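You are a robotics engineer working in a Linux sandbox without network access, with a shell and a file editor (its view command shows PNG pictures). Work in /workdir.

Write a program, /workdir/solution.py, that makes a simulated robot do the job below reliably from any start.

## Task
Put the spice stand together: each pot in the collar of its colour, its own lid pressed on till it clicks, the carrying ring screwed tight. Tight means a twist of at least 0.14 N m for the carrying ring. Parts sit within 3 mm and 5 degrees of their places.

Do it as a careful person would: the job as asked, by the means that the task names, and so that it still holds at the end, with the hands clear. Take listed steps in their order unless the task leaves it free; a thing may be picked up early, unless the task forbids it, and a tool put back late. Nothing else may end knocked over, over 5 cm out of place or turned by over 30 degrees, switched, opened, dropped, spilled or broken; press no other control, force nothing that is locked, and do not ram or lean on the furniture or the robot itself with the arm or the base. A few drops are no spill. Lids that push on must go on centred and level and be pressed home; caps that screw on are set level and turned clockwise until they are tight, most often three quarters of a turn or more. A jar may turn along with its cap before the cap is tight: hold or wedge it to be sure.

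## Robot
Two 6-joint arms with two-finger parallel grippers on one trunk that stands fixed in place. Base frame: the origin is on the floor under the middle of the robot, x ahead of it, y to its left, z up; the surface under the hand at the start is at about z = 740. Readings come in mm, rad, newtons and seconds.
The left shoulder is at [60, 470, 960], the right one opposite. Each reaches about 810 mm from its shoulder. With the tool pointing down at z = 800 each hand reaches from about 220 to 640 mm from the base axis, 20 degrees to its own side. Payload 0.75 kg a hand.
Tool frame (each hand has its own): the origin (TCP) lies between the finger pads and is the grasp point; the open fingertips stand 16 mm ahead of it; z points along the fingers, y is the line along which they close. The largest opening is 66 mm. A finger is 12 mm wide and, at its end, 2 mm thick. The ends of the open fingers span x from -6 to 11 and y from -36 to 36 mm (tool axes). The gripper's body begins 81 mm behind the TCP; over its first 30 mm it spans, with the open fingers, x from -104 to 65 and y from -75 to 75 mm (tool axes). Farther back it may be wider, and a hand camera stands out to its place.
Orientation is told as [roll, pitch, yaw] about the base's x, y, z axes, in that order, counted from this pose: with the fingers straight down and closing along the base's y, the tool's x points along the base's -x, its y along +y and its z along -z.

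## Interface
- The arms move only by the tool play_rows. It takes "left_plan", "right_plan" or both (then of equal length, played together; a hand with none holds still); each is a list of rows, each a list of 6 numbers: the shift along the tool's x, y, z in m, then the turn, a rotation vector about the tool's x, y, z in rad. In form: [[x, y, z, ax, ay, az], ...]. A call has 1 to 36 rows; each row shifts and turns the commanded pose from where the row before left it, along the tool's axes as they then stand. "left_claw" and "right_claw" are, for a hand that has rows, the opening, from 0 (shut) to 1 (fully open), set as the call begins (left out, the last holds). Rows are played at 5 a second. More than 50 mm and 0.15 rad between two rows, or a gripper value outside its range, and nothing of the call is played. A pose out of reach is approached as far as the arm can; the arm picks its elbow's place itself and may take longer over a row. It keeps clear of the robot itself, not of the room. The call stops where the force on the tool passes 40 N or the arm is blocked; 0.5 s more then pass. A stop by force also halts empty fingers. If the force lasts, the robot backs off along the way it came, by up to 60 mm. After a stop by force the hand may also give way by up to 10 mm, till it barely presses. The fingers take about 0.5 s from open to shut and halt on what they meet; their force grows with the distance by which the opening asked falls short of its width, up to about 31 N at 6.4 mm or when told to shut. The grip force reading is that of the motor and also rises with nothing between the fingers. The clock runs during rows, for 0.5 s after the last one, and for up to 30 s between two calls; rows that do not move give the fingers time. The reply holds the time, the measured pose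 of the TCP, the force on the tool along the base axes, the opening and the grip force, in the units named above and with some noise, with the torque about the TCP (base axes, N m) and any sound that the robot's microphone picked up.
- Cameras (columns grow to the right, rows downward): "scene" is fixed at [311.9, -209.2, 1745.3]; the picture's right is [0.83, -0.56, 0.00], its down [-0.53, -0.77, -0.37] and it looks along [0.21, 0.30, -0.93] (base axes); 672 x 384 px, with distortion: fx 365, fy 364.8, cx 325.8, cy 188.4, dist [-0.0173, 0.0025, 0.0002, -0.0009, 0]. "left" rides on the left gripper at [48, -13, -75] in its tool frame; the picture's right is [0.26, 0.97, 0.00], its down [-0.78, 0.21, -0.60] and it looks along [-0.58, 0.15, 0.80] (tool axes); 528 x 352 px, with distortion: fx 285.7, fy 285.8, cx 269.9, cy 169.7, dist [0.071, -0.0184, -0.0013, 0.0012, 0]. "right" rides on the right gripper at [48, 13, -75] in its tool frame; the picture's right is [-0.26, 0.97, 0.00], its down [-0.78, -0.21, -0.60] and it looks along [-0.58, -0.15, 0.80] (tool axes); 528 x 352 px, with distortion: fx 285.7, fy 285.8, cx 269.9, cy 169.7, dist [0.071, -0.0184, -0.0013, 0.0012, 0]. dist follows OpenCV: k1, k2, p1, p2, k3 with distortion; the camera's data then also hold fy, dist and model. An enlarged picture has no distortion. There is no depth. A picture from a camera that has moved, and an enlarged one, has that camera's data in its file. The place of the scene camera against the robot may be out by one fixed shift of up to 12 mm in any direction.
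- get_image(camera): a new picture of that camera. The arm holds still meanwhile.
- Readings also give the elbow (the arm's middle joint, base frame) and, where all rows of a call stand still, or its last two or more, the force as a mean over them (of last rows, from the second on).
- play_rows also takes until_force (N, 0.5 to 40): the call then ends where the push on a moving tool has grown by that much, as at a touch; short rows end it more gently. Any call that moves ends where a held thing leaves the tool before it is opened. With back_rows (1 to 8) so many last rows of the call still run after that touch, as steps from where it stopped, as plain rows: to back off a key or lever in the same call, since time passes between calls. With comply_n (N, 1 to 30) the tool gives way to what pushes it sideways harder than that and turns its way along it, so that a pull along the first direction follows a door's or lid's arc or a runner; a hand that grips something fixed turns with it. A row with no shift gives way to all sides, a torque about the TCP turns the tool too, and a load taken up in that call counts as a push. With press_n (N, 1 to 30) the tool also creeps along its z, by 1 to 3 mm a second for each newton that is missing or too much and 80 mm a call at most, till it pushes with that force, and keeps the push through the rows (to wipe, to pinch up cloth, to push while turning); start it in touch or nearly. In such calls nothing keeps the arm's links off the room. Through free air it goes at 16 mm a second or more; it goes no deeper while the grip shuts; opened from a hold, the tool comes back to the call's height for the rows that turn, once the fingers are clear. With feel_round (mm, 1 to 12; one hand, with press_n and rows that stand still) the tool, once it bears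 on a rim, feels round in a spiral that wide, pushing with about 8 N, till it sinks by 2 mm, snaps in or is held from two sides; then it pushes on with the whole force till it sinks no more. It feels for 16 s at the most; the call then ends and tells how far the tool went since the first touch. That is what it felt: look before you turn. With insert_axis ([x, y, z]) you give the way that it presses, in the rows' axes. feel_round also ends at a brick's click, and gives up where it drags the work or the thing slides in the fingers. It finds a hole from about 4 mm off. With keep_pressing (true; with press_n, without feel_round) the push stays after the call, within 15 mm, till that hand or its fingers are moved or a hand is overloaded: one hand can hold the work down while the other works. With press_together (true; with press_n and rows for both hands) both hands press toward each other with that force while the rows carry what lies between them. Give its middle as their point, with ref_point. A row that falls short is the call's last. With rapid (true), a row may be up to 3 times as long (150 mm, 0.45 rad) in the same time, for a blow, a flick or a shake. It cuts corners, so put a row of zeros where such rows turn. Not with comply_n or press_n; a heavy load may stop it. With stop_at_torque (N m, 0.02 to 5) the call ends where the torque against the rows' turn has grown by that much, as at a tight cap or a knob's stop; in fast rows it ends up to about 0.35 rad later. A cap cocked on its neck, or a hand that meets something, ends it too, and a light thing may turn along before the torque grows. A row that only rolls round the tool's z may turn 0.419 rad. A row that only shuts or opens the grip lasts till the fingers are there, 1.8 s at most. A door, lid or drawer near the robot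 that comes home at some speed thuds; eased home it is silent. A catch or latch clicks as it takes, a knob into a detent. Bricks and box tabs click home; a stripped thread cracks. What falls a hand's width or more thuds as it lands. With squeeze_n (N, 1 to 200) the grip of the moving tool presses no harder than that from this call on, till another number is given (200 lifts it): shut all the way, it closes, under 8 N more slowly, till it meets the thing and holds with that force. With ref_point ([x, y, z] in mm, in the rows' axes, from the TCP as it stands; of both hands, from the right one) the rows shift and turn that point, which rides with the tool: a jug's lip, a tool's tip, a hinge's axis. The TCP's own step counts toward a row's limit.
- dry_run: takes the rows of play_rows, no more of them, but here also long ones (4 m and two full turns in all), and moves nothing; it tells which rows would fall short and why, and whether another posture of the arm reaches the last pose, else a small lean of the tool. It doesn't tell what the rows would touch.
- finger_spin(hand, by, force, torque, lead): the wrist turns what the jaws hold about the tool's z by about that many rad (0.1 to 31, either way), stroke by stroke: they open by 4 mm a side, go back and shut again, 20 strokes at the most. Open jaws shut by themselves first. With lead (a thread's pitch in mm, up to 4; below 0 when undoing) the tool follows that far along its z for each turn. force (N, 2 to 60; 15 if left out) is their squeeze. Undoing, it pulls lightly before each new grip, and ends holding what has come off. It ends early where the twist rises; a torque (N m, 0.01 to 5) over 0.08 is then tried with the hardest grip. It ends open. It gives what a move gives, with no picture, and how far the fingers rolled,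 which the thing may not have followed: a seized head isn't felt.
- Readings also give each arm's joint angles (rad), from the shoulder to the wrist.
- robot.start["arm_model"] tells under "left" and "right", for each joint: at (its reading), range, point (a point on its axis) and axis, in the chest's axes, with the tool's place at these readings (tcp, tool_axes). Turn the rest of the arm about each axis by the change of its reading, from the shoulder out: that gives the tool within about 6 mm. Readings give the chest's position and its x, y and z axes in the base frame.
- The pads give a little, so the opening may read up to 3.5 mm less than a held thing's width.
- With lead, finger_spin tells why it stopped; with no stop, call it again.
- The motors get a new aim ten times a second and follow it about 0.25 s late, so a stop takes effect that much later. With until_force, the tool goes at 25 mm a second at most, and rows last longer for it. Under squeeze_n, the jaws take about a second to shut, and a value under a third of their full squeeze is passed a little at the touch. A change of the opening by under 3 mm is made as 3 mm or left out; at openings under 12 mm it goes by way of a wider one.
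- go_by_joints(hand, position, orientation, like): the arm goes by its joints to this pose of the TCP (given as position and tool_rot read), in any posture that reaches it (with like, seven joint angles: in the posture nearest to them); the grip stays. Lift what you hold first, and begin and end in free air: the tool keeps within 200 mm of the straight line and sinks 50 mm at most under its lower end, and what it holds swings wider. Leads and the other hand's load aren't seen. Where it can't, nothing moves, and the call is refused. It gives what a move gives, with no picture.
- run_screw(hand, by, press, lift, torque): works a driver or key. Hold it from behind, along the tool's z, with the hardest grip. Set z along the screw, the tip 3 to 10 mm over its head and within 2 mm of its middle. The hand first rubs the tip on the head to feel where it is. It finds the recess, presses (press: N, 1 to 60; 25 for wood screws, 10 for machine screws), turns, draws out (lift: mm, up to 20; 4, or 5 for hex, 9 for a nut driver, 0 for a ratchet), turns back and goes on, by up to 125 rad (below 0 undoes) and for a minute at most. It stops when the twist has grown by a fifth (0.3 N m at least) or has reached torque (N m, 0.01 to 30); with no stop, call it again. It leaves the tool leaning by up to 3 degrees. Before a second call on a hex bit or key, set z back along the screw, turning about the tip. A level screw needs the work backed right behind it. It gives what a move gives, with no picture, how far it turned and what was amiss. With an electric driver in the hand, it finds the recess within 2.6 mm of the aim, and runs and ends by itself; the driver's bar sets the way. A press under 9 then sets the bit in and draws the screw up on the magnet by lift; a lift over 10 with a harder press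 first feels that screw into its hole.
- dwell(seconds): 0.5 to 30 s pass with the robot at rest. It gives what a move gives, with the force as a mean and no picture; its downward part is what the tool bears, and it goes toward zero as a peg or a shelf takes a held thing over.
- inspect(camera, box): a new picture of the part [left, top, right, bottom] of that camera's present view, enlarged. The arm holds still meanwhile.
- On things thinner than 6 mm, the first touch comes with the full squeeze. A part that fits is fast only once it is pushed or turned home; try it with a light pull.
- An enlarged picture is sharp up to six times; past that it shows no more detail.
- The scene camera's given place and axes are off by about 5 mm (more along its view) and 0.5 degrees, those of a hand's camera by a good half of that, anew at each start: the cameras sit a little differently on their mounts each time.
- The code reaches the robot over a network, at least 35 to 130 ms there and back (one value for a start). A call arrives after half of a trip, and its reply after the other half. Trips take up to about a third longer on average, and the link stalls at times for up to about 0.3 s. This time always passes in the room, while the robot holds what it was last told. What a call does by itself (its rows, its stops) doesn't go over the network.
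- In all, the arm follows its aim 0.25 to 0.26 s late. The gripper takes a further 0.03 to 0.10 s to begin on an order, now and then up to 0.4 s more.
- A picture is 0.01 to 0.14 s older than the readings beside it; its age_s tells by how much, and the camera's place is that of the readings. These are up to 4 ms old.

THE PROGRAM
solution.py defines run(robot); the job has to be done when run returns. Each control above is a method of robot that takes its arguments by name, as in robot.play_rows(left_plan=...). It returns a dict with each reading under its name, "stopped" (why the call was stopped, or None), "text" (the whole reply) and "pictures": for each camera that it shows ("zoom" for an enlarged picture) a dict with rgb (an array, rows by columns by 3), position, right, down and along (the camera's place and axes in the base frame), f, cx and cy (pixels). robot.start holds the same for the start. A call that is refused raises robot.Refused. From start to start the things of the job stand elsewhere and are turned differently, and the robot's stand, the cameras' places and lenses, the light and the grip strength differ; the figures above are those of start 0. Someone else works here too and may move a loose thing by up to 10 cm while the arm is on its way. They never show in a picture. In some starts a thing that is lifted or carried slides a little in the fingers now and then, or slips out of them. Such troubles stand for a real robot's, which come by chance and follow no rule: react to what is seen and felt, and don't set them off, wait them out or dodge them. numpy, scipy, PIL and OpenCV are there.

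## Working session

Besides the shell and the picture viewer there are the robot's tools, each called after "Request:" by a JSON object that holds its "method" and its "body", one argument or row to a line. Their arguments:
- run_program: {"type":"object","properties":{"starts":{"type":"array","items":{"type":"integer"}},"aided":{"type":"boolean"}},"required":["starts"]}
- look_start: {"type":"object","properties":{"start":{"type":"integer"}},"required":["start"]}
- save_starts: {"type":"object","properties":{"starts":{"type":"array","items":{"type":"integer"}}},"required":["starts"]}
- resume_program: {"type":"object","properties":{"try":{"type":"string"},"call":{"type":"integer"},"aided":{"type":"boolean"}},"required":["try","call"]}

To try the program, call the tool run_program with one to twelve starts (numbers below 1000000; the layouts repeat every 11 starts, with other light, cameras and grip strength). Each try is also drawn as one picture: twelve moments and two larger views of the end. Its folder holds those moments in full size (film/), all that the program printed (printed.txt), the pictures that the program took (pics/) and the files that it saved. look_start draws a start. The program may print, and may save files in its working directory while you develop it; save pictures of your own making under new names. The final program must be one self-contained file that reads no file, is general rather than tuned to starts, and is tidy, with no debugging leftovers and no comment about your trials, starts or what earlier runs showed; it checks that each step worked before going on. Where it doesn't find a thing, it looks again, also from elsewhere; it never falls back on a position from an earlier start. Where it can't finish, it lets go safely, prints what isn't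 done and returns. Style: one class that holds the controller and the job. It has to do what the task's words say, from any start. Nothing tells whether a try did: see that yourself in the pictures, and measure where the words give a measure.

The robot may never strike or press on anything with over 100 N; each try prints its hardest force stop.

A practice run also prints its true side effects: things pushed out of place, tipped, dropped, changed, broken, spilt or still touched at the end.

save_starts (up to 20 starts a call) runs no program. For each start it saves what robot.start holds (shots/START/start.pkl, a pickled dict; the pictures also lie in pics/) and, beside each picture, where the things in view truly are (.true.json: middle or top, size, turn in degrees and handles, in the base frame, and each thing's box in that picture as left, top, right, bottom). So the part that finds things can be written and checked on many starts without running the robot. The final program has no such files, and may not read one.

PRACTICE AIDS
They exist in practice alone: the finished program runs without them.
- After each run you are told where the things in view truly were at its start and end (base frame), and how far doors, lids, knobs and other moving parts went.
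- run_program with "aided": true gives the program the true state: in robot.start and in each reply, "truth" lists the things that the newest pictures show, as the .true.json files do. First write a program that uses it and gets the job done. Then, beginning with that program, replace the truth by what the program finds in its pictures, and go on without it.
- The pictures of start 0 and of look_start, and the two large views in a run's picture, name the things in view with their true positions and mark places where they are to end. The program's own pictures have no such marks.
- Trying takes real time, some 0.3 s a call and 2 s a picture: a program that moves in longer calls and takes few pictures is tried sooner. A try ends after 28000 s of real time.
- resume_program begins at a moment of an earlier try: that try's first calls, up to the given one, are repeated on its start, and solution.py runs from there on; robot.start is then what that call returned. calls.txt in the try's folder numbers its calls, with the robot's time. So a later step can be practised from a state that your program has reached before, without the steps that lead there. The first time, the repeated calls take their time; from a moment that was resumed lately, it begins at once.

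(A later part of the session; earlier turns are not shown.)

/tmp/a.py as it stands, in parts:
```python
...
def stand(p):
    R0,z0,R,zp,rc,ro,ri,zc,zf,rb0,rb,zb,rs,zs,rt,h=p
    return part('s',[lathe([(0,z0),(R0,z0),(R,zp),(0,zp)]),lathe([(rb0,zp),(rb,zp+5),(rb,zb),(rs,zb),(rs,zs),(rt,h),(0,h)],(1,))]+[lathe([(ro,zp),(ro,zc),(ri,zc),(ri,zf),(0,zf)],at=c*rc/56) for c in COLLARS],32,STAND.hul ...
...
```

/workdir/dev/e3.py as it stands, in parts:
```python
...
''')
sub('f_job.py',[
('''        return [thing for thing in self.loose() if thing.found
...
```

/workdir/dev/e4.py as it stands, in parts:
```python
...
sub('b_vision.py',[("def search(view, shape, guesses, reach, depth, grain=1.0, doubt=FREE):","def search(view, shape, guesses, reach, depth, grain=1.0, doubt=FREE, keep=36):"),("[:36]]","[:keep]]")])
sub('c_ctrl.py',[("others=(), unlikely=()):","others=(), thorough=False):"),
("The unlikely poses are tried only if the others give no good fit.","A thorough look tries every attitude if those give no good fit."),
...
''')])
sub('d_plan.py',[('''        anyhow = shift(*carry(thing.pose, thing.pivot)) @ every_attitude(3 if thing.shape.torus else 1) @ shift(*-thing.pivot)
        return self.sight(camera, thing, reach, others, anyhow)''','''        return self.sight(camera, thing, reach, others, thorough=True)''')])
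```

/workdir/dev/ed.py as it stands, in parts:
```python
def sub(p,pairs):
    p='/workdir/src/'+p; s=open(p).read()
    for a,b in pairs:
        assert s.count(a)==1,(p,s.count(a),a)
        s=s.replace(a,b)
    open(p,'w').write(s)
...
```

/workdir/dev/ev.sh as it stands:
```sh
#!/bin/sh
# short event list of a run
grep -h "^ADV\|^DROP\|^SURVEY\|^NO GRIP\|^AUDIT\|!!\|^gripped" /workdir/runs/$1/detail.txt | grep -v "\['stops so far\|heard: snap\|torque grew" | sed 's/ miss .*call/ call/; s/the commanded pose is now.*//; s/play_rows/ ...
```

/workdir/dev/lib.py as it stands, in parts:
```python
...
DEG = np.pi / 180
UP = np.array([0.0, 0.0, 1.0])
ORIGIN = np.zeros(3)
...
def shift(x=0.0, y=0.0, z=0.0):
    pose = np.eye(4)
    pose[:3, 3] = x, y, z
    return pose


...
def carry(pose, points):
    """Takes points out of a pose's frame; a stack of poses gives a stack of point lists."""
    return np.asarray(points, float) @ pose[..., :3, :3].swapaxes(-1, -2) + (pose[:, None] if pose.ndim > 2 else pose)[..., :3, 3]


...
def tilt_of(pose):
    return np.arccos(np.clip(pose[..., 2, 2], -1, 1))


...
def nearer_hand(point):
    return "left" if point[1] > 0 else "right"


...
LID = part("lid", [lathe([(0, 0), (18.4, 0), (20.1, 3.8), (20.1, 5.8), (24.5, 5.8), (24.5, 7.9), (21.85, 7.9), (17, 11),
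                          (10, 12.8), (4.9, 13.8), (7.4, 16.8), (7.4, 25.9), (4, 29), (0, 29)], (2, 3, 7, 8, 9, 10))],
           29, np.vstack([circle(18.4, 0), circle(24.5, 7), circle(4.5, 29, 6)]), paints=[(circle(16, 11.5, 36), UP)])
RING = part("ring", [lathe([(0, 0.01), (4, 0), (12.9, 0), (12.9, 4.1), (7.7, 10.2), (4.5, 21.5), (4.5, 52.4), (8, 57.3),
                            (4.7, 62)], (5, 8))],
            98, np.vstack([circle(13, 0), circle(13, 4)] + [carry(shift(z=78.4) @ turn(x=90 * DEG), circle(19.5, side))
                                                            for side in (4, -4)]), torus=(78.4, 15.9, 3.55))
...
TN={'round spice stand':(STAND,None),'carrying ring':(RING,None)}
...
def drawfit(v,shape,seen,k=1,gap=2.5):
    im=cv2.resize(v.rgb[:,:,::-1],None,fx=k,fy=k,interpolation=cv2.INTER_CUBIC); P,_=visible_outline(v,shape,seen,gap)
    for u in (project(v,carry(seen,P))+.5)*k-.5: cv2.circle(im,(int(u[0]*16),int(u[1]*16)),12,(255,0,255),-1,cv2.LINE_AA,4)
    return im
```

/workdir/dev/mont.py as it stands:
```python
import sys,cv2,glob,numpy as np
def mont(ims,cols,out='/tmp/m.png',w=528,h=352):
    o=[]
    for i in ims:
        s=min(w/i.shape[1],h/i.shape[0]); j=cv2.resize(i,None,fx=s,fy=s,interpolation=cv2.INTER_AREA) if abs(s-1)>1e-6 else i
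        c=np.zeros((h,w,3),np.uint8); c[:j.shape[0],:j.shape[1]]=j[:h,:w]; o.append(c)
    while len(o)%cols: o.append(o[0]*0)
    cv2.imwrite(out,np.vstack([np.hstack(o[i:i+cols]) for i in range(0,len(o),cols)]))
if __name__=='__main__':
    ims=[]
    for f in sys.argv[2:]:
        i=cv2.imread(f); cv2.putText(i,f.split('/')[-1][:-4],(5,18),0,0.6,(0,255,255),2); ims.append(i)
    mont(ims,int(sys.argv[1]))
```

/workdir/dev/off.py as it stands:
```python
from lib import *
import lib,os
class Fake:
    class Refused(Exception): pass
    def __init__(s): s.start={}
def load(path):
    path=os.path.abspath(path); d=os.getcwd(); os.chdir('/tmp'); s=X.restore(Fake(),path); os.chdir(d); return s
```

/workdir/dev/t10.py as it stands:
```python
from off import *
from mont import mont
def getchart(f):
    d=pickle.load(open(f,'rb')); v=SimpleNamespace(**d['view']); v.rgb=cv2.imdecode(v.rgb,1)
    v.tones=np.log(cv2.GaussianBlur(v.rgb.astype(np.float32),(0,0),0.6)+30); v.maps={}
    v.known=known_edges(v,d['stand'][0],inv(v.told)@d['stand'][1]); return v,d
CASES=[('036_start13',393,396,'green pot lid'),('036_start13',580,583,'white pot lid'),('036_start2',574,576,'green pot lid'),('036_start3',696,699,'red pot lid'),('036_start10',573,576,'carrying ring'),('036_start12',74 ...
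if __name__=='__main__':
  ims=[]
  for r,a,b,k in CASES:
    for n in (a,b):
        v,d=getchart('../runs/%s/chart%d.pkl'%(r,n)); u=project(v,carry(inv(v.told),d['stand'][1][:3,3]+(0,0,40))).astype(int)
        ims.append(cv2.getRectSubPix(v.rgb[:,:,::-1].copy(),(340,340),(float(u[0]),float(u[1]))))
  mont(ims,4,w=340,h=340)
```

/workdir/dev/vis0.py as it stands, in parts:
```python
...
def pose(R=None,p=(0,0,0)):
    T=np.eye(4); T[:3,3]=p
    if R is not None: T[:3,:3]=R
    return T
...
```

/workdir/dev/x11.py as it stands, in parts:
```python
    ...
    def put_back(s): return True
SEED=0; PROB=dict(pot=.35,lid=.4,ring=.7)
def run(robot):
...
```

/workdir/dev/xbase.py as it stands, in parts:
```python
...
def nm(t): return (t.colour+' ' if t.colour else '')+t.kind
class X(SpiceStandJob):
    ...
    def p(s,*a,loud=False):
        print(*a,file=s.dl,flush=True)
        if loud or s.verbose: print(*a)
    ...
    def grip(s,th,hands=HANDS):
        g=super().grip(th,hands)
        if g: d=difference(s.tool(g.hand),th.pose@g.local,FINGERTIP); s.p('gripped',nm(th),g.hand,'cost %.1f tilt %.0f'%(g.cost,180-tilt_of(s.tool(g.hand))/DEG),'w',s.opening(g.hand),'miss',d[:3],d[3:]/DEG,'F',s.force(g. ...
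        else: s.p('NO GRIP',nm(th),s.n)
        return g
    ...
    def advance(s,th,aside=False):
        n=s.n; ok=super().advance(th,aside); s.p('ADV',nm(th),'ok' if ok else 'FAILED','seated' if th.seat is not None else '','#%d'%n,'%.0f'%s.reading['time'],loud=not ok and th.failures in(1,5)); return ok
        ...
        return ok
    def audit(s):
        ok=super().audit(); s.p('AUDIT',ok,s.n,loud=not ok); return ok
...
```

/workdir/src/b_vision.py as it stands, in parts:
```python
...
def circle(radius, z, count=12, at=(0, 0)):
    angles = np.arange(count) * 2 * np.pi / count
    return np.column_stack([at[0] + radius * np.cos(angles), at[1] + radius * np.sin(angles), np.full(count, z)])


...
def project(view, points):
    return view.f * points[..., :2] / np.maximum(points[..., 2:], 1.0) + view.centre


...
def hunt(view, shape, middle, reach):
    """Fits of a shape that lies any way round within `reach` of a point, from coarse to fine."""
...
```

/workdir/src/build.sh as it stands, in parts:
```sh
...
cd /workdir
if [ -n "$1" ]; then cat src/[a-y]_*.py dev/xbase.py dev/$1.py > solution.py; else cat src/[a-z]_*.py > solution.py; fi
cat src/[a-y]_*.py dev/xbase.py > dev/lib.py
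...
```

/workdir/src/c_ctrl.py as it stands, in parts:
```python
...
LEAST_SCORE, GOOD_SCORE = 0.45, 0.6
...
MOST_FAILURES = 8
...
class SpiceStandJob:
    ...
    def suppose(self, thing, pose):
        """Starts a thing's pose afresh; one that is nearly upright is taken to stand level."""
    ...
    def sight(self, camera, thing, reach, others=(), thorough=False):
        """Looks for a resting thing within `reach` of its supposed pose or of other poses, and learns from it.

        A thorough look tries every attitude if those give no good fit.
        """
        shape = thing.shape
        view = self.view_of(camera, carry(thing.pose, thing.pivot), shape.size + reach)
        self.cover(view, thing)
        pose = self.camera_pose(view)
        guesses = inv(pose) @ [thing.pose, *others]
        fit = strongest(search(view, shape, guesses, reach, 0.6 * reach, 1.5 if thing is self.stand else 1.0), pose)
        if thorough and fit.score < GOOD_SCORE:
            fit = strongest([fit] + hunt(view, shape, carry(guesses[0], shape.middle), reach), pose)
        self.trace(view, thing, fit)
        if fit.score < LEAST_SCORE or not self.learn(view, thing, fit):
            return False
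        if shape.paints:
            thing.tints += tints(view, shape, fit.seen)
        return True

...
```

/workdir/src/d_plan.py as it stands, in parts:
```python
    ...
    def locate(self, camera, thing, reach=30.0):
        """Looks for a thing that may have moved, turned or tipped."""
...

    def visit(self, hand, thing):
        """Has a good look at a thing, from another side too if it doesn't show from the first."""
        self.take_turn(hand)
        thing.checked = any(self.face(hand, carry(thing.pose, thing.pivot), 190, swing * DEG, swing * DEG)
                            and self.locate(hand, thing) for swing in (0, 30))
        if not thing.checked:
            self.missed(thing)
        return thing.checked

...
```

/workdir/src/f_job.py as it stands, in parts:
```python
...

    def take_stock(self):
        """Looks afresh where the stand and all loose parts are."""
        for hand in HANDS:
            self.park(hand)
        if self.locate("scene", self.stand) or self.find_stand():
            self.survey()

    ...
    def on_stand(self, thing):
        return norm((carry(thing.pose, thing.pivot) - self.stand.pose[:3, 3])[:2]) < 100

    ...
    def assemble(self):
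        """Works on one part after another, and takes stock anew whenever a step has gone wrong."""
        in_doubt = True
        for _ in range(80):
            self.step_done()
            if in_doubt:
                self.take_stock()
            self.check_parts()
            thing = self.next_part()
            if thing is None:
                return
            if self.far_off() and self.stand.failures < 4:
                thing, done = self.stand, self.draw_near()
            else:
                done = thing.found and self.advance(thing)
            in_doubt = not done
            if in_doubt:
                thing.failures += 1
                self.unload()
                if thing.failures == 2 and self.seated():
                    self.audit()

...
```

View /tmp/m.png

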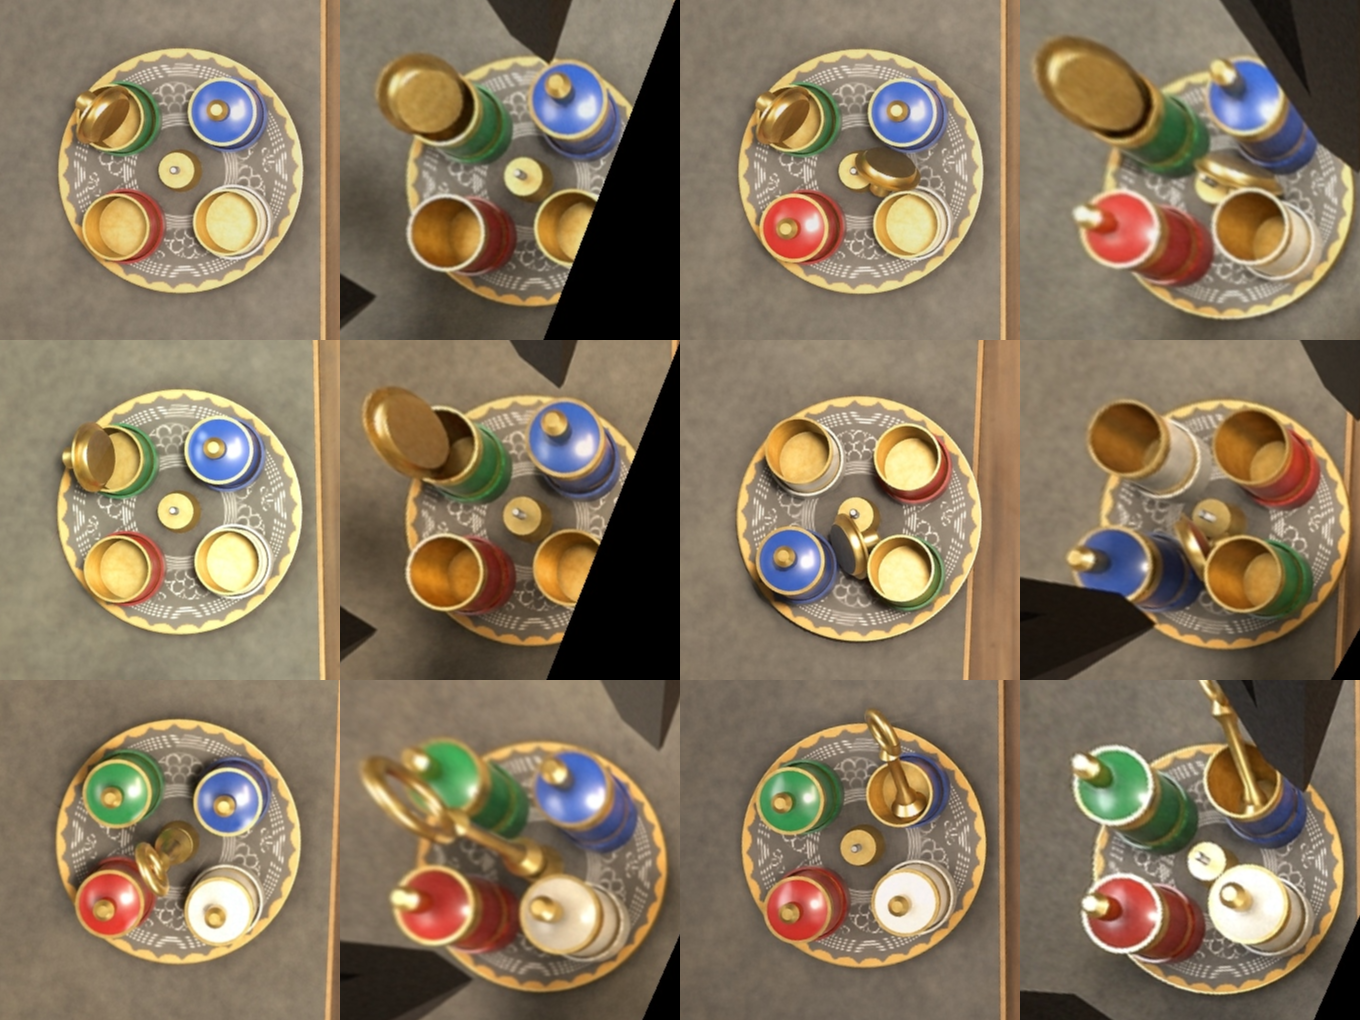

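```bash
cd /workdir/dev; cat > t11.py <<'E'
from t10 import *
ims=[]
for r,a,b,k in CASES:
    v,d=getchart('../runs/%s/chart%d.pkl'%(r,a)); sh=TN[k][0]; S=d['stand'][1]; C=v.told; t=d['truth'][k]; t0=time.time()
    v.screen=d['stand'][0],inv(inv(C)@S)
    F=sorted(hunt(v,sh,carry(inv(C),S[:3,3]+(0,0,45)),100),key=lambda f:-f.evidence)
    print(r,k,'%.0fs'%(time.time()-t0),np.array(t['centre'])-S[:3,3],t['tilt'],[(round(f.score,2),round(f.evidence),(carry(C@f.seen,sh.middle)-S[:3,3]).round().tolist(),round(tilt_of(C@f.seen)/DEG)) for f in F[:2]])
    u=project(v,carry(inv(C),S[:3,3]+(0,0,40)))*1.5
    ims.append(cv2.getRectSubPix(drawfit(v,sh,F[0].seen,1.5),(450,450),(float(u[0]),float(u[1]))))
mont(ims,3,w=450,h=450)
E
python3 t11.py; grep -h "cand" ../runs/036_start13/detail.txt | grep True | cut -c1-170| head -20
```

```text
036_start13 green pot lid 7s [ 49.9 -45.4  55. ] 101 [(np.float64(0.63), 65, [-46.0, 37.0, 105.0], 133), (np.float64(0.67), 64, [-46.0, 37.0, 99.0], 136)]
036_start13 white pot lid 7s [-21.7   3.8  26. ] 118 [(np.float64(0.67), 71, [-48.0, 38.0, 115.0], 131), (np.float64(0.67), 71, [-47.0, 38.0, 113.0], 132)]
036_start2 green pot lid 6s [ 56.4 -36.5  56. ] 106 [(np.float64(0.56), 74, [56.0, -36.0, 62.0], 40), (np.float64(0.56), 74, [56.0, -36.0, 62.0], 40)]
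036_start3 red pot lid 6s [-5.9 18.4 27. ] 118 [(np.float64(0.72), 57, [-52.0, -10.0, 147.0], 134), (np.float64(0.72), 57, [-52.0, -9.0, 149.0], 135)]
036_start10 carrying ring 13s [-1.9  0.8 74. ] 0 [(np.float64(0.45), 34, [29.0, 2.0, 40.0], 108), (np.float64(0.48), 32, [-20.0, -82.0, 50.0], 17)]
036_start12 carrying ring 12s [-40.4 -69.5  54. ] 49 [(np.float64(0.76), 118, [-32.0, -65.0, 44.0], 49), (np.float64(0.76), 118, [-32.0, -65.0, 44.0], 49)]
   cand pot True 4s [(89, [472.0, 168.0, 796.0], 7), (59, [476.0, 167.0, 783.0], 3), (59, [459.0, 163.0, 806.0], 38), (39, [554.0, 171.0, 793.0], 44)]
   cand lid True 5s [(157, [475.0, 74.0, 808.0], 0), (39, [537.0, 170.0, 811.0], 155)]
   cand lid True 5s [(40, [560.0, 104.0, 781.0], 141)]
   cand lid True 6s [(44, [562.0, 90.0, 797.0], 177)]
   cand lid True 6s []
   cand lid True 6s []
   cand lid True 6s [(53, [565.0, 86.0, 804.0], 102)]
   cand lid True 0s []
   cand lid True 5s [(67, [495.0, 135.0, 774.0], 118), (43, [559.0, 172.0, 794.0], 9), (43, [562.0, 91.0, 811.0], 51), (39, [560.0, 103.0, 781.0], 141)]
   cand lid True 7s []
   cand lid True 7s [(54, [558.0, 170.0, 799.0], 1), (46, [566.0, 85.0, 801.0], 105), (43, [478.0, 87.0, 802.0], 1)]
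   cand lid True 6s []
   cand lid True 7s [(57, [564.0, 84.0, 808.0], 102), (57, [564.0, 84.0, 808.0], 102)]
   cand lid True 0s []
```

View /tmp/m.png

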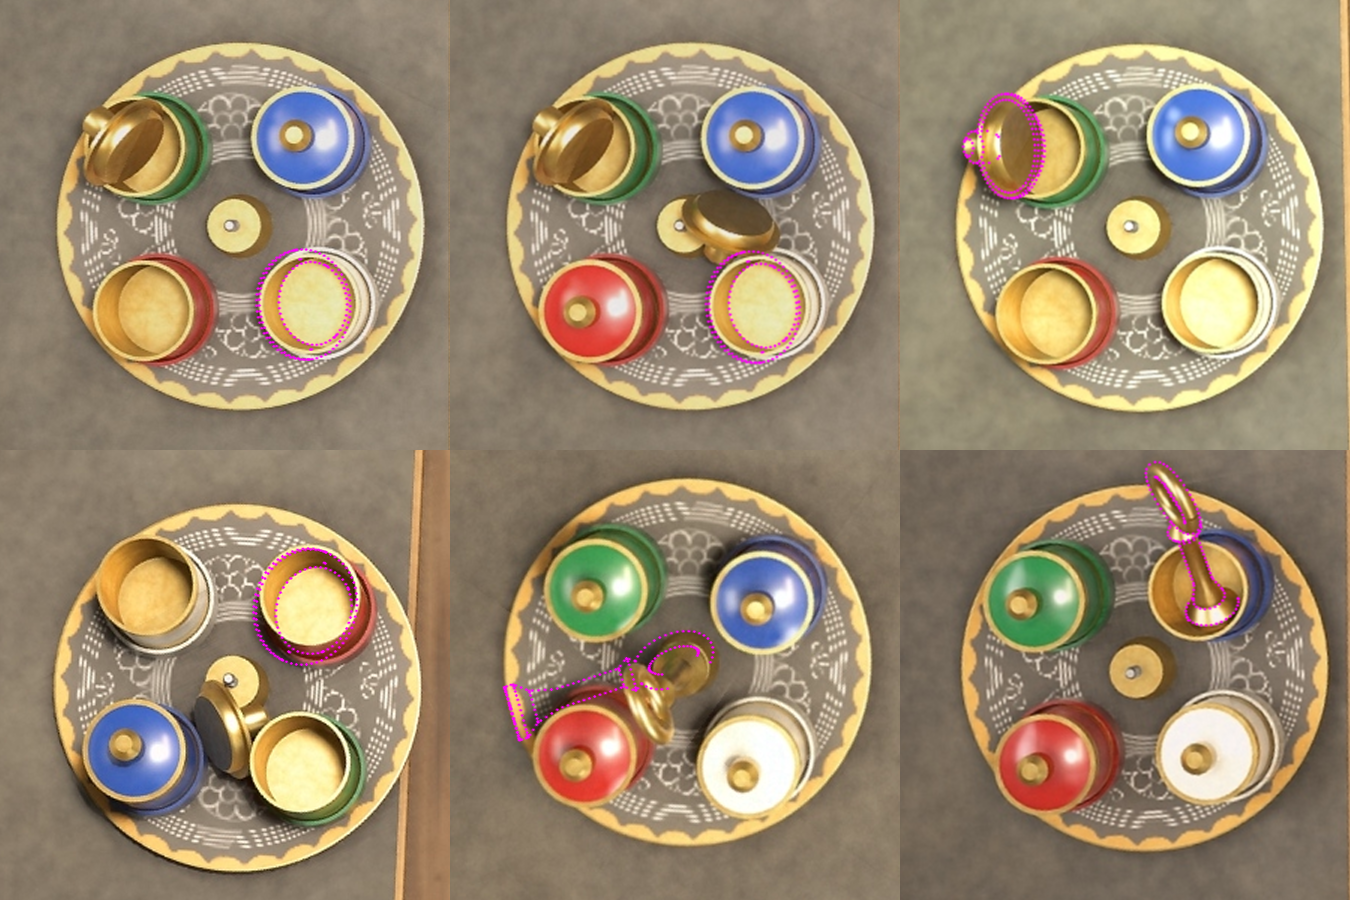

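```bash
cd /workdir/dev; cat > t12.py <<'E'
from lib import *
from mont import mont
V=[]
for r in ('035_start3','036_start13','036_start2','036_start3','036_start12','036_start10','036_start0','036_start20','035_start1'):
    L=pickle.load(open('../runs/%s/log.pkl'%r,'rb'))
    for i,l in enumerate(L):
        if l['view']['camera']=='scene' or 'held' in l['who'] or l['was'] is None: continue
        sh=LID if 'lid' in l['name'] else RING if 'ring' in l['name'] else None
        if sh is None: continue
        for k,t in l['truth'].items():
            if k in TN and TN[k][0] is sh and (t['tilt']>8 and (sh is LID or t['tilt']<80)) and norm(np.array(t['centre'])-carry(l['was'],sh.middle))<35:
                got=l['cam']@l['seen']; e=carry(got,sh.middle)-t['centre']
                print(len(V),r,i,l['who'],k,t['tilt'],'| got %.0f'%(tilt_of(got)/DEG),e.round(),'%.2f e%.0f'%(l['score'],l['ev'])); V.append((l,k,t))
pickle.dump(V,open('/tmp/close.pkl','wb'))
E
python3 t12.py
```

```text
0 035_start3 105 <locate green pot lid 106 | got 1 [ 9.  8. -3.] 0.51 e53
1 035_start3 106 <locate green pot lid 106 | got 1 [10.  8. -3.] 0.46 e52
2 035_start3 107 <grip green pot lid 106 | got 2 [10.  7. -3.] 0.46 e48
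3 035_start3 118 <locate green pot lid 123 | got 25 [  0.  11. -17.] 0.45 e43
4 036_start13 87 <locate green pot lid 101 | got 102 [-0.  2. -0.] 0.70 e88
5 036_start13 115 <locate white pot lid 118 | got 118 [-0.  1.  0.] 0.69 e61
6 036_start2 97 <locate white pot lid 117 | got 118 [ 2. -1. -1.] 0.76 e114
7 036_start2 106 <locate red pot lid 133 | got 134 [ 2. -2. -0.] 0.78 e113
8 036_start2 107 <locate white pot lid 117 | got 118 [ 2. -1. -1.] 0.75 e109
9 036_start2 108 <grip white pot lid 117 | got 117 [ 2. -1. -0.] 0.80 e155
10 036_start2 151 <locate green pot lid 106 | got 107 [ 1. -3. -0.] 0.71 e99
11 036_start2 255 <locate green pot lid 104 | got 105 [ 1. -2. -0.] 0.73 e95
12 036_start2 295 <locate green pot lid 102 | got 100 [-42.   6.  13.] 0.51 e33
13 036_start2 299 <locate green pot lid 102 | got 103 [ 0. -2. -1.] 0.71 e84
14 036_start3 128 <locate white pot lid 24 | got 24 [2. 2. 0.] 0.80 e153
15 036_start3 131 <locate white pot lid 24 | got 24 [2. 1. 0.] 0.81 e158
16 036_start3 132 <grip white pot lid 24 | got 24 [2. 1. 1.] 0.89 e184
17 036_start12 96 <locate blue pot lid 133 | got 133 [4. 4. 0.] 0.64 e88
18 036_start12 148 <locate carrying ring 49 | got 49 [ 6.  3. -1.] 0.74 e121
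19 036_start10 77 <locate green pot lid 17 | got 17 [ 1.  1. -0.] 0.83 e135
20 036_start10 78 <locate green pot lid 17 | got 17 [ 1.  1. -0.] 0.83 e128
21 036_start10 79 <grip green pot lid 17 | got 17 [ 1.  1. -1.] 0.84 e156
```

```bash
cd /workdir/dev; python3 - <<'E'
from ed import *
sub('c_ctrl.py',[('''        if fit.score < LEAST_SCORE or not self.learn''','''        if fit.score < LEAST_SCORE + 0.1 * (thorough and self.on_stand(thing)) or not self.learn'''),
('''        A thorough look tries every attitude if those give no good fit.
''','''        A thorough look tries every attitude if those give no good fit, and asks more of a fit in the stand's clutter.
''')])
sub('f_job.py',[('''    def take_stock(self):''','''    def rummage(self, thing):
        """Looks from near by all over the stand for a part that the top views have not shown."""
        for site in [ORIGIN, *circle(56, 0, 8)]:
            self.suppose(thing, self.stand.pose @ shift(*(site + 28 * UP)))
            thing.found = self.visit(nearer_hand(self.stand.pose[:3, 3]), thing, (0,) if site.any() else (0, 35, -35))
            if thing.found:
                break
        return thing.found

    def take_stock(self):'''),
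('''done = thing.found and self.advance(thing)''','''done = (thing.found or self.rummage(thing)) and self.advance(thing)'''),
('self.stand.failures < 4','self.stand.failures < MOST_FAILURES')])
sub('d_plan.py',[('def visit(self, hand, thing):','def visit(self, hand, thing, swings=(0, 30)):'),('and self.locate(hand, thing) for swing in (0, 30))','and self.locate(hand, thing) for swing in swings)')])
s=open('xbase.py').read()
s=s.replace("s.p('gripped',nm(th),g.hand,","s.p('gripped',nm(th),g.hand,next(k[:-5] for k,v in globals().items() if v is g.grip),'at %.0f'%(tilt_of(th.pose)/DEG),")
s=s.replace("    def audit(s):","    def rummage(s,th):\n        ok=super().rummage(th); s.p('RUMMAGE',nm(th),ok,carry(th.pose,th.pivot)-s.stand.pose[:3,3],round(tilt_of(th.pose)/DEG),s.n,loud=th.failures<3); return ok\n    def audit(s):")
open('xbase.py','w').write(s)
s=open('x11.py').read().replace('SEED=0; PROB=dict(pot=.35,lid=.4,ring=.7)','SEED=1; PROB=dict(pot=.25,lid=.45,ring=.7)')
open('x11.py','w').write(s)
E
sed -i 's/\\|^AUDIT/\\|^RUMM\\|^AUDIT/' ev.sh; cd ..; src/build.sh x11
```

```text
(no output)
```

Request:
{"method": "run_program", "body": {
  "starts": [14,1,2,5,7,10,12,19],
  "aided": true
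}}

```text
start 14: the program ran to its end; ended at 1737 s after 1111 calls; force stops 0; side effects: none; picture: runs/037_start14/film.png
truly, at the start (base frame, mm): round spice stand middle [560.0, 33.0, 766.0], turned 90.0 degrees; red spice pot middle [700.0, 202.0, 769.0], turned 76.0 degrees; green spice pot middle [588.0, 238.0, 769.0], turned -129.0 degrees; blue spice pot middle [579.0, -222.0, 769.0], turned 73.0 degrees; white spice pot middle [614.0, 360.0, 769.0], turned 84.0 degrees; red pot lid middle [464.0, 277.0, 764.0], turned 173.0 degrees; green pot lid middle [412.0, -184.0, 764.0], turned 40.0 degrees; blue pot lid middle [485.0, 376.0, 764.0], turned -140.0 degrees; white pot lid middle [488.0, -106.0, 764.0], turned -152.0 degrees; carrying ring middle [681.0, -224.0, 757.0], turned -140.0 degrees; grey felt board middle [559.0, 48.0, 750.0], turned -92.0 degrees
truly, at the end (base frame, mm): round spice stand middle [496.0, 106.0, 766.0], turned 88.0 degrees; red spice pot middle [455.0, 67.0, 777.0], turned 149.0 degrees; green spice pot middle [458.0, 147.0, 777.0], turned -38.0 degrees; blue spice pot middle [538.0, 144.0, 777.0], turned -75.0 degrees; white spice pot middle [534.0, 65.0, 777.0], turned 9.0 degrees; red pot lid middle [455.0, 67.0, 805.0], turned 20.0 degrees; green pot lid middle [458.0, 147.0, 805.0], turned 150.0 degrees; blue pot lid middle [538.0, 144.0, 805.0], turned 8.0 degrees; white pot lid middle [534.0, 65.0, 805.0], turned 165.0 degrees; carrying ring middle [488.0, 148.0, 774.0], turned -20.0 degrees
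 ['hardest press of base, trunk or arm so far: 49 N']
   !! 957 play_rows 1460.0 ['hardest press of base, trunk or arm so far: 49 N']
   !! 958 play_rows 1466.0 ['hardest press of base, trunk or arm so far: 49 N']
   !! 971 play_rows 1487.9 ['hardest press of base, trunk or arm so far: 49 N']
   !! 972 play_rows 1490.5 ['hardest press of base, trunk or arm so far: 49 N']
   !! 974 play_rows 1522.9 ['hardest press of base, trunk or arm so far: 49 N']
   !! 976 play_rows 1552.0 ['hardest press of base, trunk or arm so far: 49 N']
   !! 977 play_rows 1553.0 ['hardest press of base, trunk or arm so far: 49 N']
   !! 978 play_rows 1555.9 ['hardest press of base, trunk or arm so far: 49 N']
   !! 980 play_rows 1588.2 ['hardest press of base, trunk or arm so far: 49 N']
   !! 982 play_rows 1604.9 ['hardest press of base, trunk or arm so far: 49 N']
   !! 983 play_rows 1608.0 ['hardest press of base, trunk or arm so far: 49 N']
   !! 985 play_rows 1616.6 ['hardest press of base, trunk or arm so far: 49 N']
   !! 987 play_rows 1625.3 ['hardest press of base, trunk or arm so far: 49 N']
   !! 989 play_rows 1633.8 ['hardest press of base, trunk or arm so far: 49 N']
   !! 991 play_rows 1642.3 ['hardest press of base, trunk or arm so far: 49 N']
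   !! 993 play_rows 1651.2 ['hardest press of base, trunk or arm so far: 49 N']
   !! 995 play_rows 1660.3 ['hardest press of base, trunk or arm so far: 49 N']
   !! 997 play_rows 1668.9 ['hardest press of base, trunk or arm so far: 49 N']
RUMMAGE ring True [-7.8 40.8 22.9] 91 998
ADV ring FAILED  #998 1669
   !! 999 play_rows 1679.2 ['hardest press of base, trunk or arm so far: 49 N']
   !! 1009 play_rows 1684.6 ['hardest press of base, trunk or arm so far: 49 N']
   !! 1010 play_rows 1687.8 ['hardest press of base, trunk or arm so far: 49 N']
   !! 1023 play_rows 1693.6 ['hardest press of base, trunk or arm so far: 49 N']
   !! 1036 play_rows 1699.2 ['hardest press of base, trunk or arm so far: 49 N']
   !! 1049 play_rows 1704.8 ['hardest press of base, trunk or arm so far: 49 N']
ADV ring FAILED  #1061 1705
   !! 1062 play_rows 1710.7 ['hardest press of base, trunk or arm so far: 49 N']
   !! 1075 play_rows 1716.3 ['hardest press of base, trunk or arm so far: 49 N']
   !! 1088 play_rows 1722.0 ['hardest press of base, trunk or arm so far: 49 N']
   !! 1101 play_rows 1729.5 ['hardest press of base, trunk or arm so far: 49 N']
   !! 1111 play_rows 1737.3 ['hardest press of base, trunk or arm so far: 49 N']
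Not in place: ring

start 1: the program ran to its end; ended at 4122 s after 1725 calls; force stops 0; side effects: none; picture: runs/037_start1/film.png
truly, at the start (base frame, mm): round spice stand middle [546.0, 77.0, 766.0], turned -90.0 degrees; red spice pot middle [648.0, -55.0, 769.0], turned -179.0 degrees; green spice pot middle [600.0, 237.0, 769.0], turned -90.0 degrees; blue spice pot middle [661.0, -231.0, 769.0], turned 118.0 degrees; white spice pot middle [638.0, 343.0, 769.0], turned 145.0 degrees; red pot lid middle [476.0, 398.0, 764.0], turned -120.0 degrees; green pot lid middle [426.0, -110.0, 764.0], turned 110.0 degrees; blue pot lid middle [410.0, 262.0, 764.0], turned 42.0 degrees; white pot lid middle [440.0, -187.0, 764.0], turned -39.0 degrees; carrying ring middle [530.0, -298.0, 758.0], turned 22.0 degrees; grey felt board middle [546.0, 77.0, 750.0], turned -90.0 degrees
truly, at the end (base frame, mm): round spice stand middle [491.0, 116.0, 766.0], turned -81.0 degrees; red spice pot middle [196.0, 98.0, 764.0], turned 2.0 degrees; green spice pot middle [653.0, -44.0, 774.0], turned 93.0 degrees; blue spice pot middle [458.0, 70.0, 777.0], turned -150.0 degrees; white spice pot middle [447.0, 149.0, 777.0], turned -103.0 degrees; red pot lid middle [524.0, 161.0, 772.0], turned 119.0 degrees; green pot lid middle [536.0, 83.0, 772.0], turned -140.0 degrees; blue pot lid middle [458.0, 70.0, 805.0], turned 125.0 degrees; white pot lid middle [447.0, 149.0, 805.0], turned 19.0 degrees; carrying ring middle [491.0, 116.0, 821.0], turned 158.0 degrees
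DROP blue pot #143 rel [  86.9 -201.2   19. ] tilt 0
DROP red pot #200 rel [-306.5  -15.6   14. ] tilt 90
RUMMAGE red pot True [ 43.9 -34.8  27.8] 0 299
DROP blue lid #346 rel [-189.5    4.5    5. ] tilt 0
DROP green lid #383 rel [ 15.7 -86.7  22. ] tilt 0
ADV green lid FAILED  #403 845
AUDIT False 457
SURVEY #509 new: [] lost: ['green pot']
RUMMAGE green pot True [ 37.7 -31.   18.6] 48 516
ADV green pot FAILED  #516 1076
RUMMAGE green pot True [ 37.2 -30.1  19.3] 48 564
DROP green pot #638 rel [  8.7 -30.4  41. ] tilt 36
SURVEY #666 new: ['lid'] lost: ['green pot']
   !! 817 play_rows 1843.2 ['stopped in row 4 (left hand): the held thing left the tool; the commanded pose is now the measured one']
ADV green pot FAILED  #763 1843
ADV red lid FAILED  #948 2078
AUDIT False 963
ADV green pot FAILED  #990 2213
ADV green pot FAILED  #1153 2639
   !! 1197 play_rows 2761.9 ['stopped in row 5 (left hand): the held thing left the tool; the commanded pose is now the measured one']
SURVEY #1300 new: ['pot'] lost: ['red pot']
DROP white lid #1342 rel [-165.1  -66.1    5. ] tilt 0
   !! 1392 play_rows 3328.1 ['stopped in row 4 (left hand): the held thing left the tool; the commanded pose is now the measured one']
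ADV blue lid FAILED  #1381 3328
SURVEY #1429 new: ['lid'] lost: ['red pot']
   !! 1560 play_rows 3699.1 ['heard: thud']
DROP ring #1564 rel [-189.1  -59.7   -1. ] tilt 95
Not in place: green pot, red pot, green lid, red lid

start 2: the program ran to its end; ended at 1090 s after 711 calls; force stops 0; side effects: none; picture: runs/037_start2/film.png
truly, at the start (base frame, mm): round spice stand middle [536.0, 113.0, 766.0], turned -85.0 degrees; red spice pot middle [669.0, -50.0, 769.0], turned 105.0 degrees; green spice pot middle [680.0, 264.0, 769.0], turned -43.0 degrees; blue spice pot middle [521.0, -309.0, 765.0], turned -126.0 degrees; white spice pot middle [652.0, 350.0, 769.0], turned -19.0 degrees; red pot lid middle [476.0, 395.0, 764.0], turned 15.0 degrees; green pot lid middle [489.0, -207.0, 764.0], turned -31.0 degrees; blue pot lid middle [423.0, -31.0, 764.0], turned -163.0 degrees; white pot lid middle [423.0, -126.0, 764.0], turned -163.0 degrees; carrying ring middle [588.0, -266.0, 759.0], turned -100.0 degrees; grey felt board middle [559.0, 88.0, 750.0], turned -90.0 degrees
truly, at the end (base frame, mm): round spice stand middle [508.0, 135.0, 766.0], turned -87.0 degrees; red spice pot middle [545.0, 177.0, 777.0], turned -133.0 degrees; green spice pot middle [549.0, 98.0, 777.0], turned -88.0 degrees; blue spice pot middle [470.0, 93.0, 777.0], turned 157.0 degrees; white spice pot middle [467.0, 173.0, 777.0], turned 87.0 degrees; red pot lid middle [545.0, 177.0, 805.0], turned -103.0 degrees; green pot lid middle [549.0, 98.0, 805.0], turned 106.0 degrees; blue pot lid middle [470.0, 93.0, 805.0], turned -118.0 degrees; white pot lid middle [467.0, 173.0, 805.0], turned -62.0 degrees; carrying ring middle [508.0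, 135.0, 821.0], turned 139.0 degrees
DROP blue pot #239 rel [-38.9 -42.3  27. ] tilt 0
ADV blue pot FAILED  #219 352
DROP blue lid #297 rel [-42.5 -61.8  60. ] tilt 0
DROP white lid #368 rel [-46.8   1.5  46. ] tilt 49
   !! 553 play_rows 824.9 ['heard: thud']
DROP ring #557 rel [-144.   156.2   -1. ] tilt 95
   !! 669 play_rows 1037.9 ["left hand out of reach, approached as far as the arm can: row 1 (row 1: the arm can't take that pose from this"]
The spice stand is put together.

start 5: the program ran to its end; ended at 1153 s after 749 calls; force stops 0; side effects: none; picture: runs/037_start5/film.png
truly, at the start (base frame, mm): round spice stand middle [543.0, 13.0, 766.0], turned -88.0 degrees; red spice pot middle [672.0, 68.0, 769.0], turned -94.0 degrees; green spice pot middle [635.0, -131.0, 769.0], turned 99.0 degrees; blue spice pot middle [624.0, -349.0, 769.0], turned 89.0 degrees; white spice pot middle [531.0, 352.0, 769.0], turned -127.0 degrees; red pot lid middle [456.0, 245.0, 764.0], turned -171.0 degrees; green pot lid middle [460.0, -276.0, 764.0], turned 166.0 degrees; blue pot lid middle [417.0, 161.0, 764.0], turned 112.0 degrees; white pot lid middle [404.0, -150.0, 764.0], turned -130.0 degrees; carrying ring middle [525.0, -151.0, 759.0], turned -72.0 degrees; grey felt board middle [543.0, 13.0, 750.0], turned -88.0 degrees
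truly, at the end (base frame, mm): round spice stand middle [482.0, 89.0, 766.0], turned -87.0 degrees; red spice pot middle [519.0, 130.0, 777.0], turned 118.0 degrees; green spice pot middle [524.0, 51.0, 777.0], turned -93.0 degrees; blue spice pot middle [445.0, 47.0, 777.0], turned 80.0 degrees; white spice pot middle [441.0, 126.0, 777.0], turned -156.0 degrees; red pot lid middle [519.0, 130.0, 805.0], turned 151.0 degrees; green pot lid middle [524.0, 51.0, 805.0], turned 94.0 degrees; blue pot lid middle [445.0, 47.0, 805.0], turned -34.0 degrees; white pot lid middle [441.0, 126.0, 805.0], turned 4.0 degrees; carrying ring middle [408.0, 146.0, 762.0], turned 168.0 degrees
DROP green pot #179 rel [ 120.3 -236.9   24. ] tilt 90
DROP red pot #217 rel [ 87.  105.2  24. ] tilt 90
DROP red lid #481 rel [ 37.8 142.5  13. ] tilt 133
DROP ring #605 rel [-72.9  57.7  12. ] tilt 101
ADV ring FAILED  #636 1092
ADV ring FAILED  #699 1121
Not in place: ring

start 7: the program ran to its end; ended at 1332 s after 769 calls; force stops 0; side effects: none; picture: runs/037_start7/film.png
truly, at the start (base frame, mm): round spice stand middle [551.0, 22.0, 766.0], turned -91.0 degrees; red spice pot middle [601.0, -176.0, 769.0], turned 82.0 degrees; green spice pot middle [609.0, 216.0, 769.0], turned -100.0 degrees; blue spice pot middle [571.0, -373.0, 765.0], turned 21.0 degrees; white spice pot middle [541.0, 306.0, 769.0], turned 115.0 degrees; red pot lid middle [428.0, 195.0, 764.0], turned -10.0 degrees; green pot lid middle [446.0, -107.0, 764.0], turned 173.0 degrees; blue pot lid middle [459.0, 300.0, 764.0], turned 46.0 degrees; white pot lid middle [475.0, -367.0, 761.0], turned -168.0 degrees; carrying ring middle [587.0, -279.0, 759.0], turned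 -155.0 degrees; grey felt board middle [551.0, 22.0, 750.0], turned -91.0 degrees
truly, at the end (base frame, mm): round spice stand middle [481.0, 114.0, 766.0], turned -89.0 degrees; red spice pot middle [520.0, 155.0, 777.0], turned 1.0 degrees; green spice pot middle [522.0, 76.0, 777.0], turned -113.0 degrees; blue spice pot middle [443.0, 75.0, 777.0], turned -174.0 degrees; white spice pot middle [441.0, 153.0, 777.0], turned 84.0 degrees; red pot lid middle [520.0, 155.0, 805.0], turned 161.0 degrees; green pot lid middle [522.0, 76.0, 805.0], turned 129.0 degrees; blue pot lid middle [443.0, 75.0, 805.0], turned 107.0 degrees; white pot lid middle [441.0, 153.0, 805.0], turned -1.0 degrees; carrying ring middle [481.0, 114.0, 821.0], turned -74.0 degrees
DROP red lid #363 rel [29.7 44.  58.1] tilt 19
DROP ring #588 rel [-88.3  13.9  17. ] tilt 95
The spice stand is put together.

start 10: the program ran to its end; ended at 1089 s after 727 calls; force stops 0; side effects: none; picture: runs/037_start10/film.png
truly, at the start (base frame, mm): round spice stand middle [539.0, 115.0, 766.0], turned -94.0 degrees; red spice pot middle [685.0, 129.0, 769.0], turned -101.0 degrees; green spice pot middle [639.0, 295.0, 769.0], turned 63.0 degrees; blue spice pot middle [594.0, -108.0, 769.0], turned -92.0 degrees; white spice pot middle [540.0, 461.0, 769.0], turned 80.0 degrees; red pot lid middle [422.0, 401.0, 764.0], turned 105.0 degrees; green pot lid middle [486.0, -50.0, 764.0], turned -23.0 degrees; blue pot lid middle [472.0, 294.0, 764.0], turned -25.0 degrees; white pot lid middle [443.0, -219.0, 764.0], turned -134.0 degrees; carrying ring middle [654.0, -149.0, 759.0], turned -24.0 degrees; grey felt board middle [549.0, 139.0, 750.0], turned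 -92.0 degrees
truly, at the end (base frame, mm): round spice stand middle [516.0, 134.0, 766.0], turned -93.0 degrees; red spice pot middle [558.0, 172.0, 777.0], turned -46.0 degrees; green spice pot middle [553.0, 92.0, 777.0], turned 33.0 degrees; blue spice pot middle [475.0, 96.0, 777.0], turned -35.0 degrees; white spice pot middle [478.0, 176.0, 777.0], turned 110.0 degrees; red pot lid middle [558.0, 172.0, 805.0], turned -89.0 degrees; green pot lid middle [553.0, 92.0, 805.0], turned -86.0 degrees; blue pot lid middle [475.0, 96.0, 805.0], turned -62.0 degrees; white pot lid middle [478.0, 176.0, 805.0], turned -77.0 degrees; carrying ring middle [520.0, 209.0, 767.0], turned -2.0 degrees
DROP white pot #93 rel [ -7.1 115.2  19. ] tilt 0
DROP green pot #163 rel [ 35.9 -42.1  27. ] tilt 0
DROP blue lid #260 rel [ 0.3 66.8 31. ] tilt 43
DROP white lid #373 rel [-40.3  41.1  56. ] tilt 0
DROP red lid #491 rel [38.8 35.7 60. ] tilt 49
DROP ring #594 rel [ 2.  75.5 17. ] tilt 94
ADV ring FAILED  #614 1031
ADV ring FAILED  #677 1058
Not in place: ring

start 12: the program ran to its end; ended at 1868 s after 943 calls; force stops 0; side effects: none; picture: runs/037_start12/film.png
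truly, at the start (base frame, mm): round spice stand middle [546.0, 77.0, 766.0], turned -90.0 degrees; red spice pot middle [648.0, -55.0, 769.0], turned -179.0 degrees; green spice pot middle [601.0, 237.0, 769.0], turned -90.0 degrees; blue spice pot middle [661.0, -232.0, 769.0], turned 118.0 degrees; white spice pot middle [638.0, 343.0, 769.0], turned 145.0 degrees; red pot lid middle [476.0, 397.0, 764.0], turned -120.0 degrees; green pot lid middle [426.0, -110.0, 764.0], turned 110.0 degrees; blue pot lid middle [410.0, 262.0, 764.0], turned 42.0 degrees; white pot lid middle [440.0, -188.0, 764.0], turned -39.0 degrees; carrying ring middle [530.0, -298.0, 758.0], turned 22.0 degrees; grey felt board middle [546.0, 77.0, 750.0], turned -90.0 degrees
truly, at the end (base frame, mm): round spice stand middle [497.0, 116.0, 766.0], turned -88.0 degrees; red spice pot middle [534.0, 157.0, 777.0], turned -87.0 degrees; green spice pot middle [538.0, 77.0, 777.0], turned 156.0 degrees; blue spice pot middle [459.0, 75.0, 777.0], turned 89.0 degrees; white spice pot middle [455.0, 154.0, 777.0], turned -8.0 degrees; red pot lid middle [534.0, 157.0, 805.0], turned 35.0 degrees; green pot lid middle [538.0, 77.0, 805.0], turned -154.0 degrees; blue pot lid middle [459.0, 75.0, 805.0], turned 120.0 degrees; white pot lid middle [455.0, 154.0, 805.0], turned 7.0 degrees; carrying ring middle [497.0, 116.0, 821.0], turned -13.0 degrees
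DROP white pot #253 rel [ -8.8 102.5  24. ] tilt 14
ADV white pot FAILED  #234 392
DROP green lid #331 rel [ -80.  -226.9   14. ] tilt 0
   !! 366 play_rows 533.1 ['stopped in row 6 (left hand): the held thing left the tool; the commanded pose is now the measured one']
   !! 459 play_rows 653.2 ['heard: thud']
DROP red lid #463 rel [34.6 91.7 19. ] tilt 17
DROP blue lid #535 rel [-92.6 148.5  15. ] tilt 0
   !! 635 play_rows 910.7 ['heard: thud']
DROP ring #639 rel [-89.6  -0.6  17. ] tilt 95
ADV ring FAILED  #662 947
The spice stand is put together.

start 19: the program ran to its end; ended at 1137 s after 706 calls; force stops 0; side effects: none; picture: runs/037_start19/film.png
truly, at the start (base frame, mm): round spice stand middle [537.0, 50.0, 766.0], turned -92.0 degrees; red spice pot middle [638.0, -129.0, 769.0], turned 137.0 degrees; green spice pot middle [596.0, 208.0, 769.0], turned -92.0 degrees; blue spice pot middle [636.0, -282.0, 769.0], turned -171.0 degrees; white spice pot middle [543.0, 285.0, 769.0], turned 3.0 degrees; red pot lid middle [401.0, 232.0, 764.0], turned -145.0 degrees; green pot lid middle [438.0, -229.0, 764.0], turned -142.0 degrees; blue pot lid middle [478.0, 256.0, 764.0], turned -92.0 degrees; white pot lid middle [407.0, -84.0, 764.0], turned -51.0 degrees; carrying ring middle [628.0, -209.0, 759.0], turned 133.0 degrees; grey felt board middle [537.0, 50.0, 750.0], turned -92.0 degrees
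truly, at the end (base frame, mm): round spice stand middle [482.0, 95.0, 766.0], turned -94.0 degrees; red spice pot middle [524.0, 132.0, 777.0], turned 174.0 degrees; green spice pot middle [519.0, 53.0, 777.0], turned -140.0 degrees; blue spice pot middle [440.0, 58.0, 777.0], turned -161.0 degrees; white spice pot middle [446.0, 138.0, 777.0], turned -16.0 degrees; red pot lid middle [524.0, 132.0, 805.0], turned 92.0 degrees; green pot lid middle [519.0, 53.0, 805.0], turned -121.0 degrees; blue pot lid middle [440.0, 58.0, 805.0], turned 104.0 degrees; white pot lid middle [446.0, 138.0, 805.0], turned 49.0 degrees; carrying ring middle [482.0, 95.0, 821.0], turned -19.0 degrees
DROP green lid #270 rel [  28.  -192.5   14. ] tilt 0
DROP blue lid #308 rel [ 4.4 22.8 41. ] tilt 57
   !! 496 play_rows 752.8 ['stopped in row 7 (right hand): the held thing left the tool; the commanded pose is now the measured one']
   !! 530 play_rows 809.0 ['heard: thud, thud']
DROP ring #534 rel [-187.4  -40.9   -1. ] tilt 95
ADV ring FAILED  #517 813
The spice stand is put together.
```

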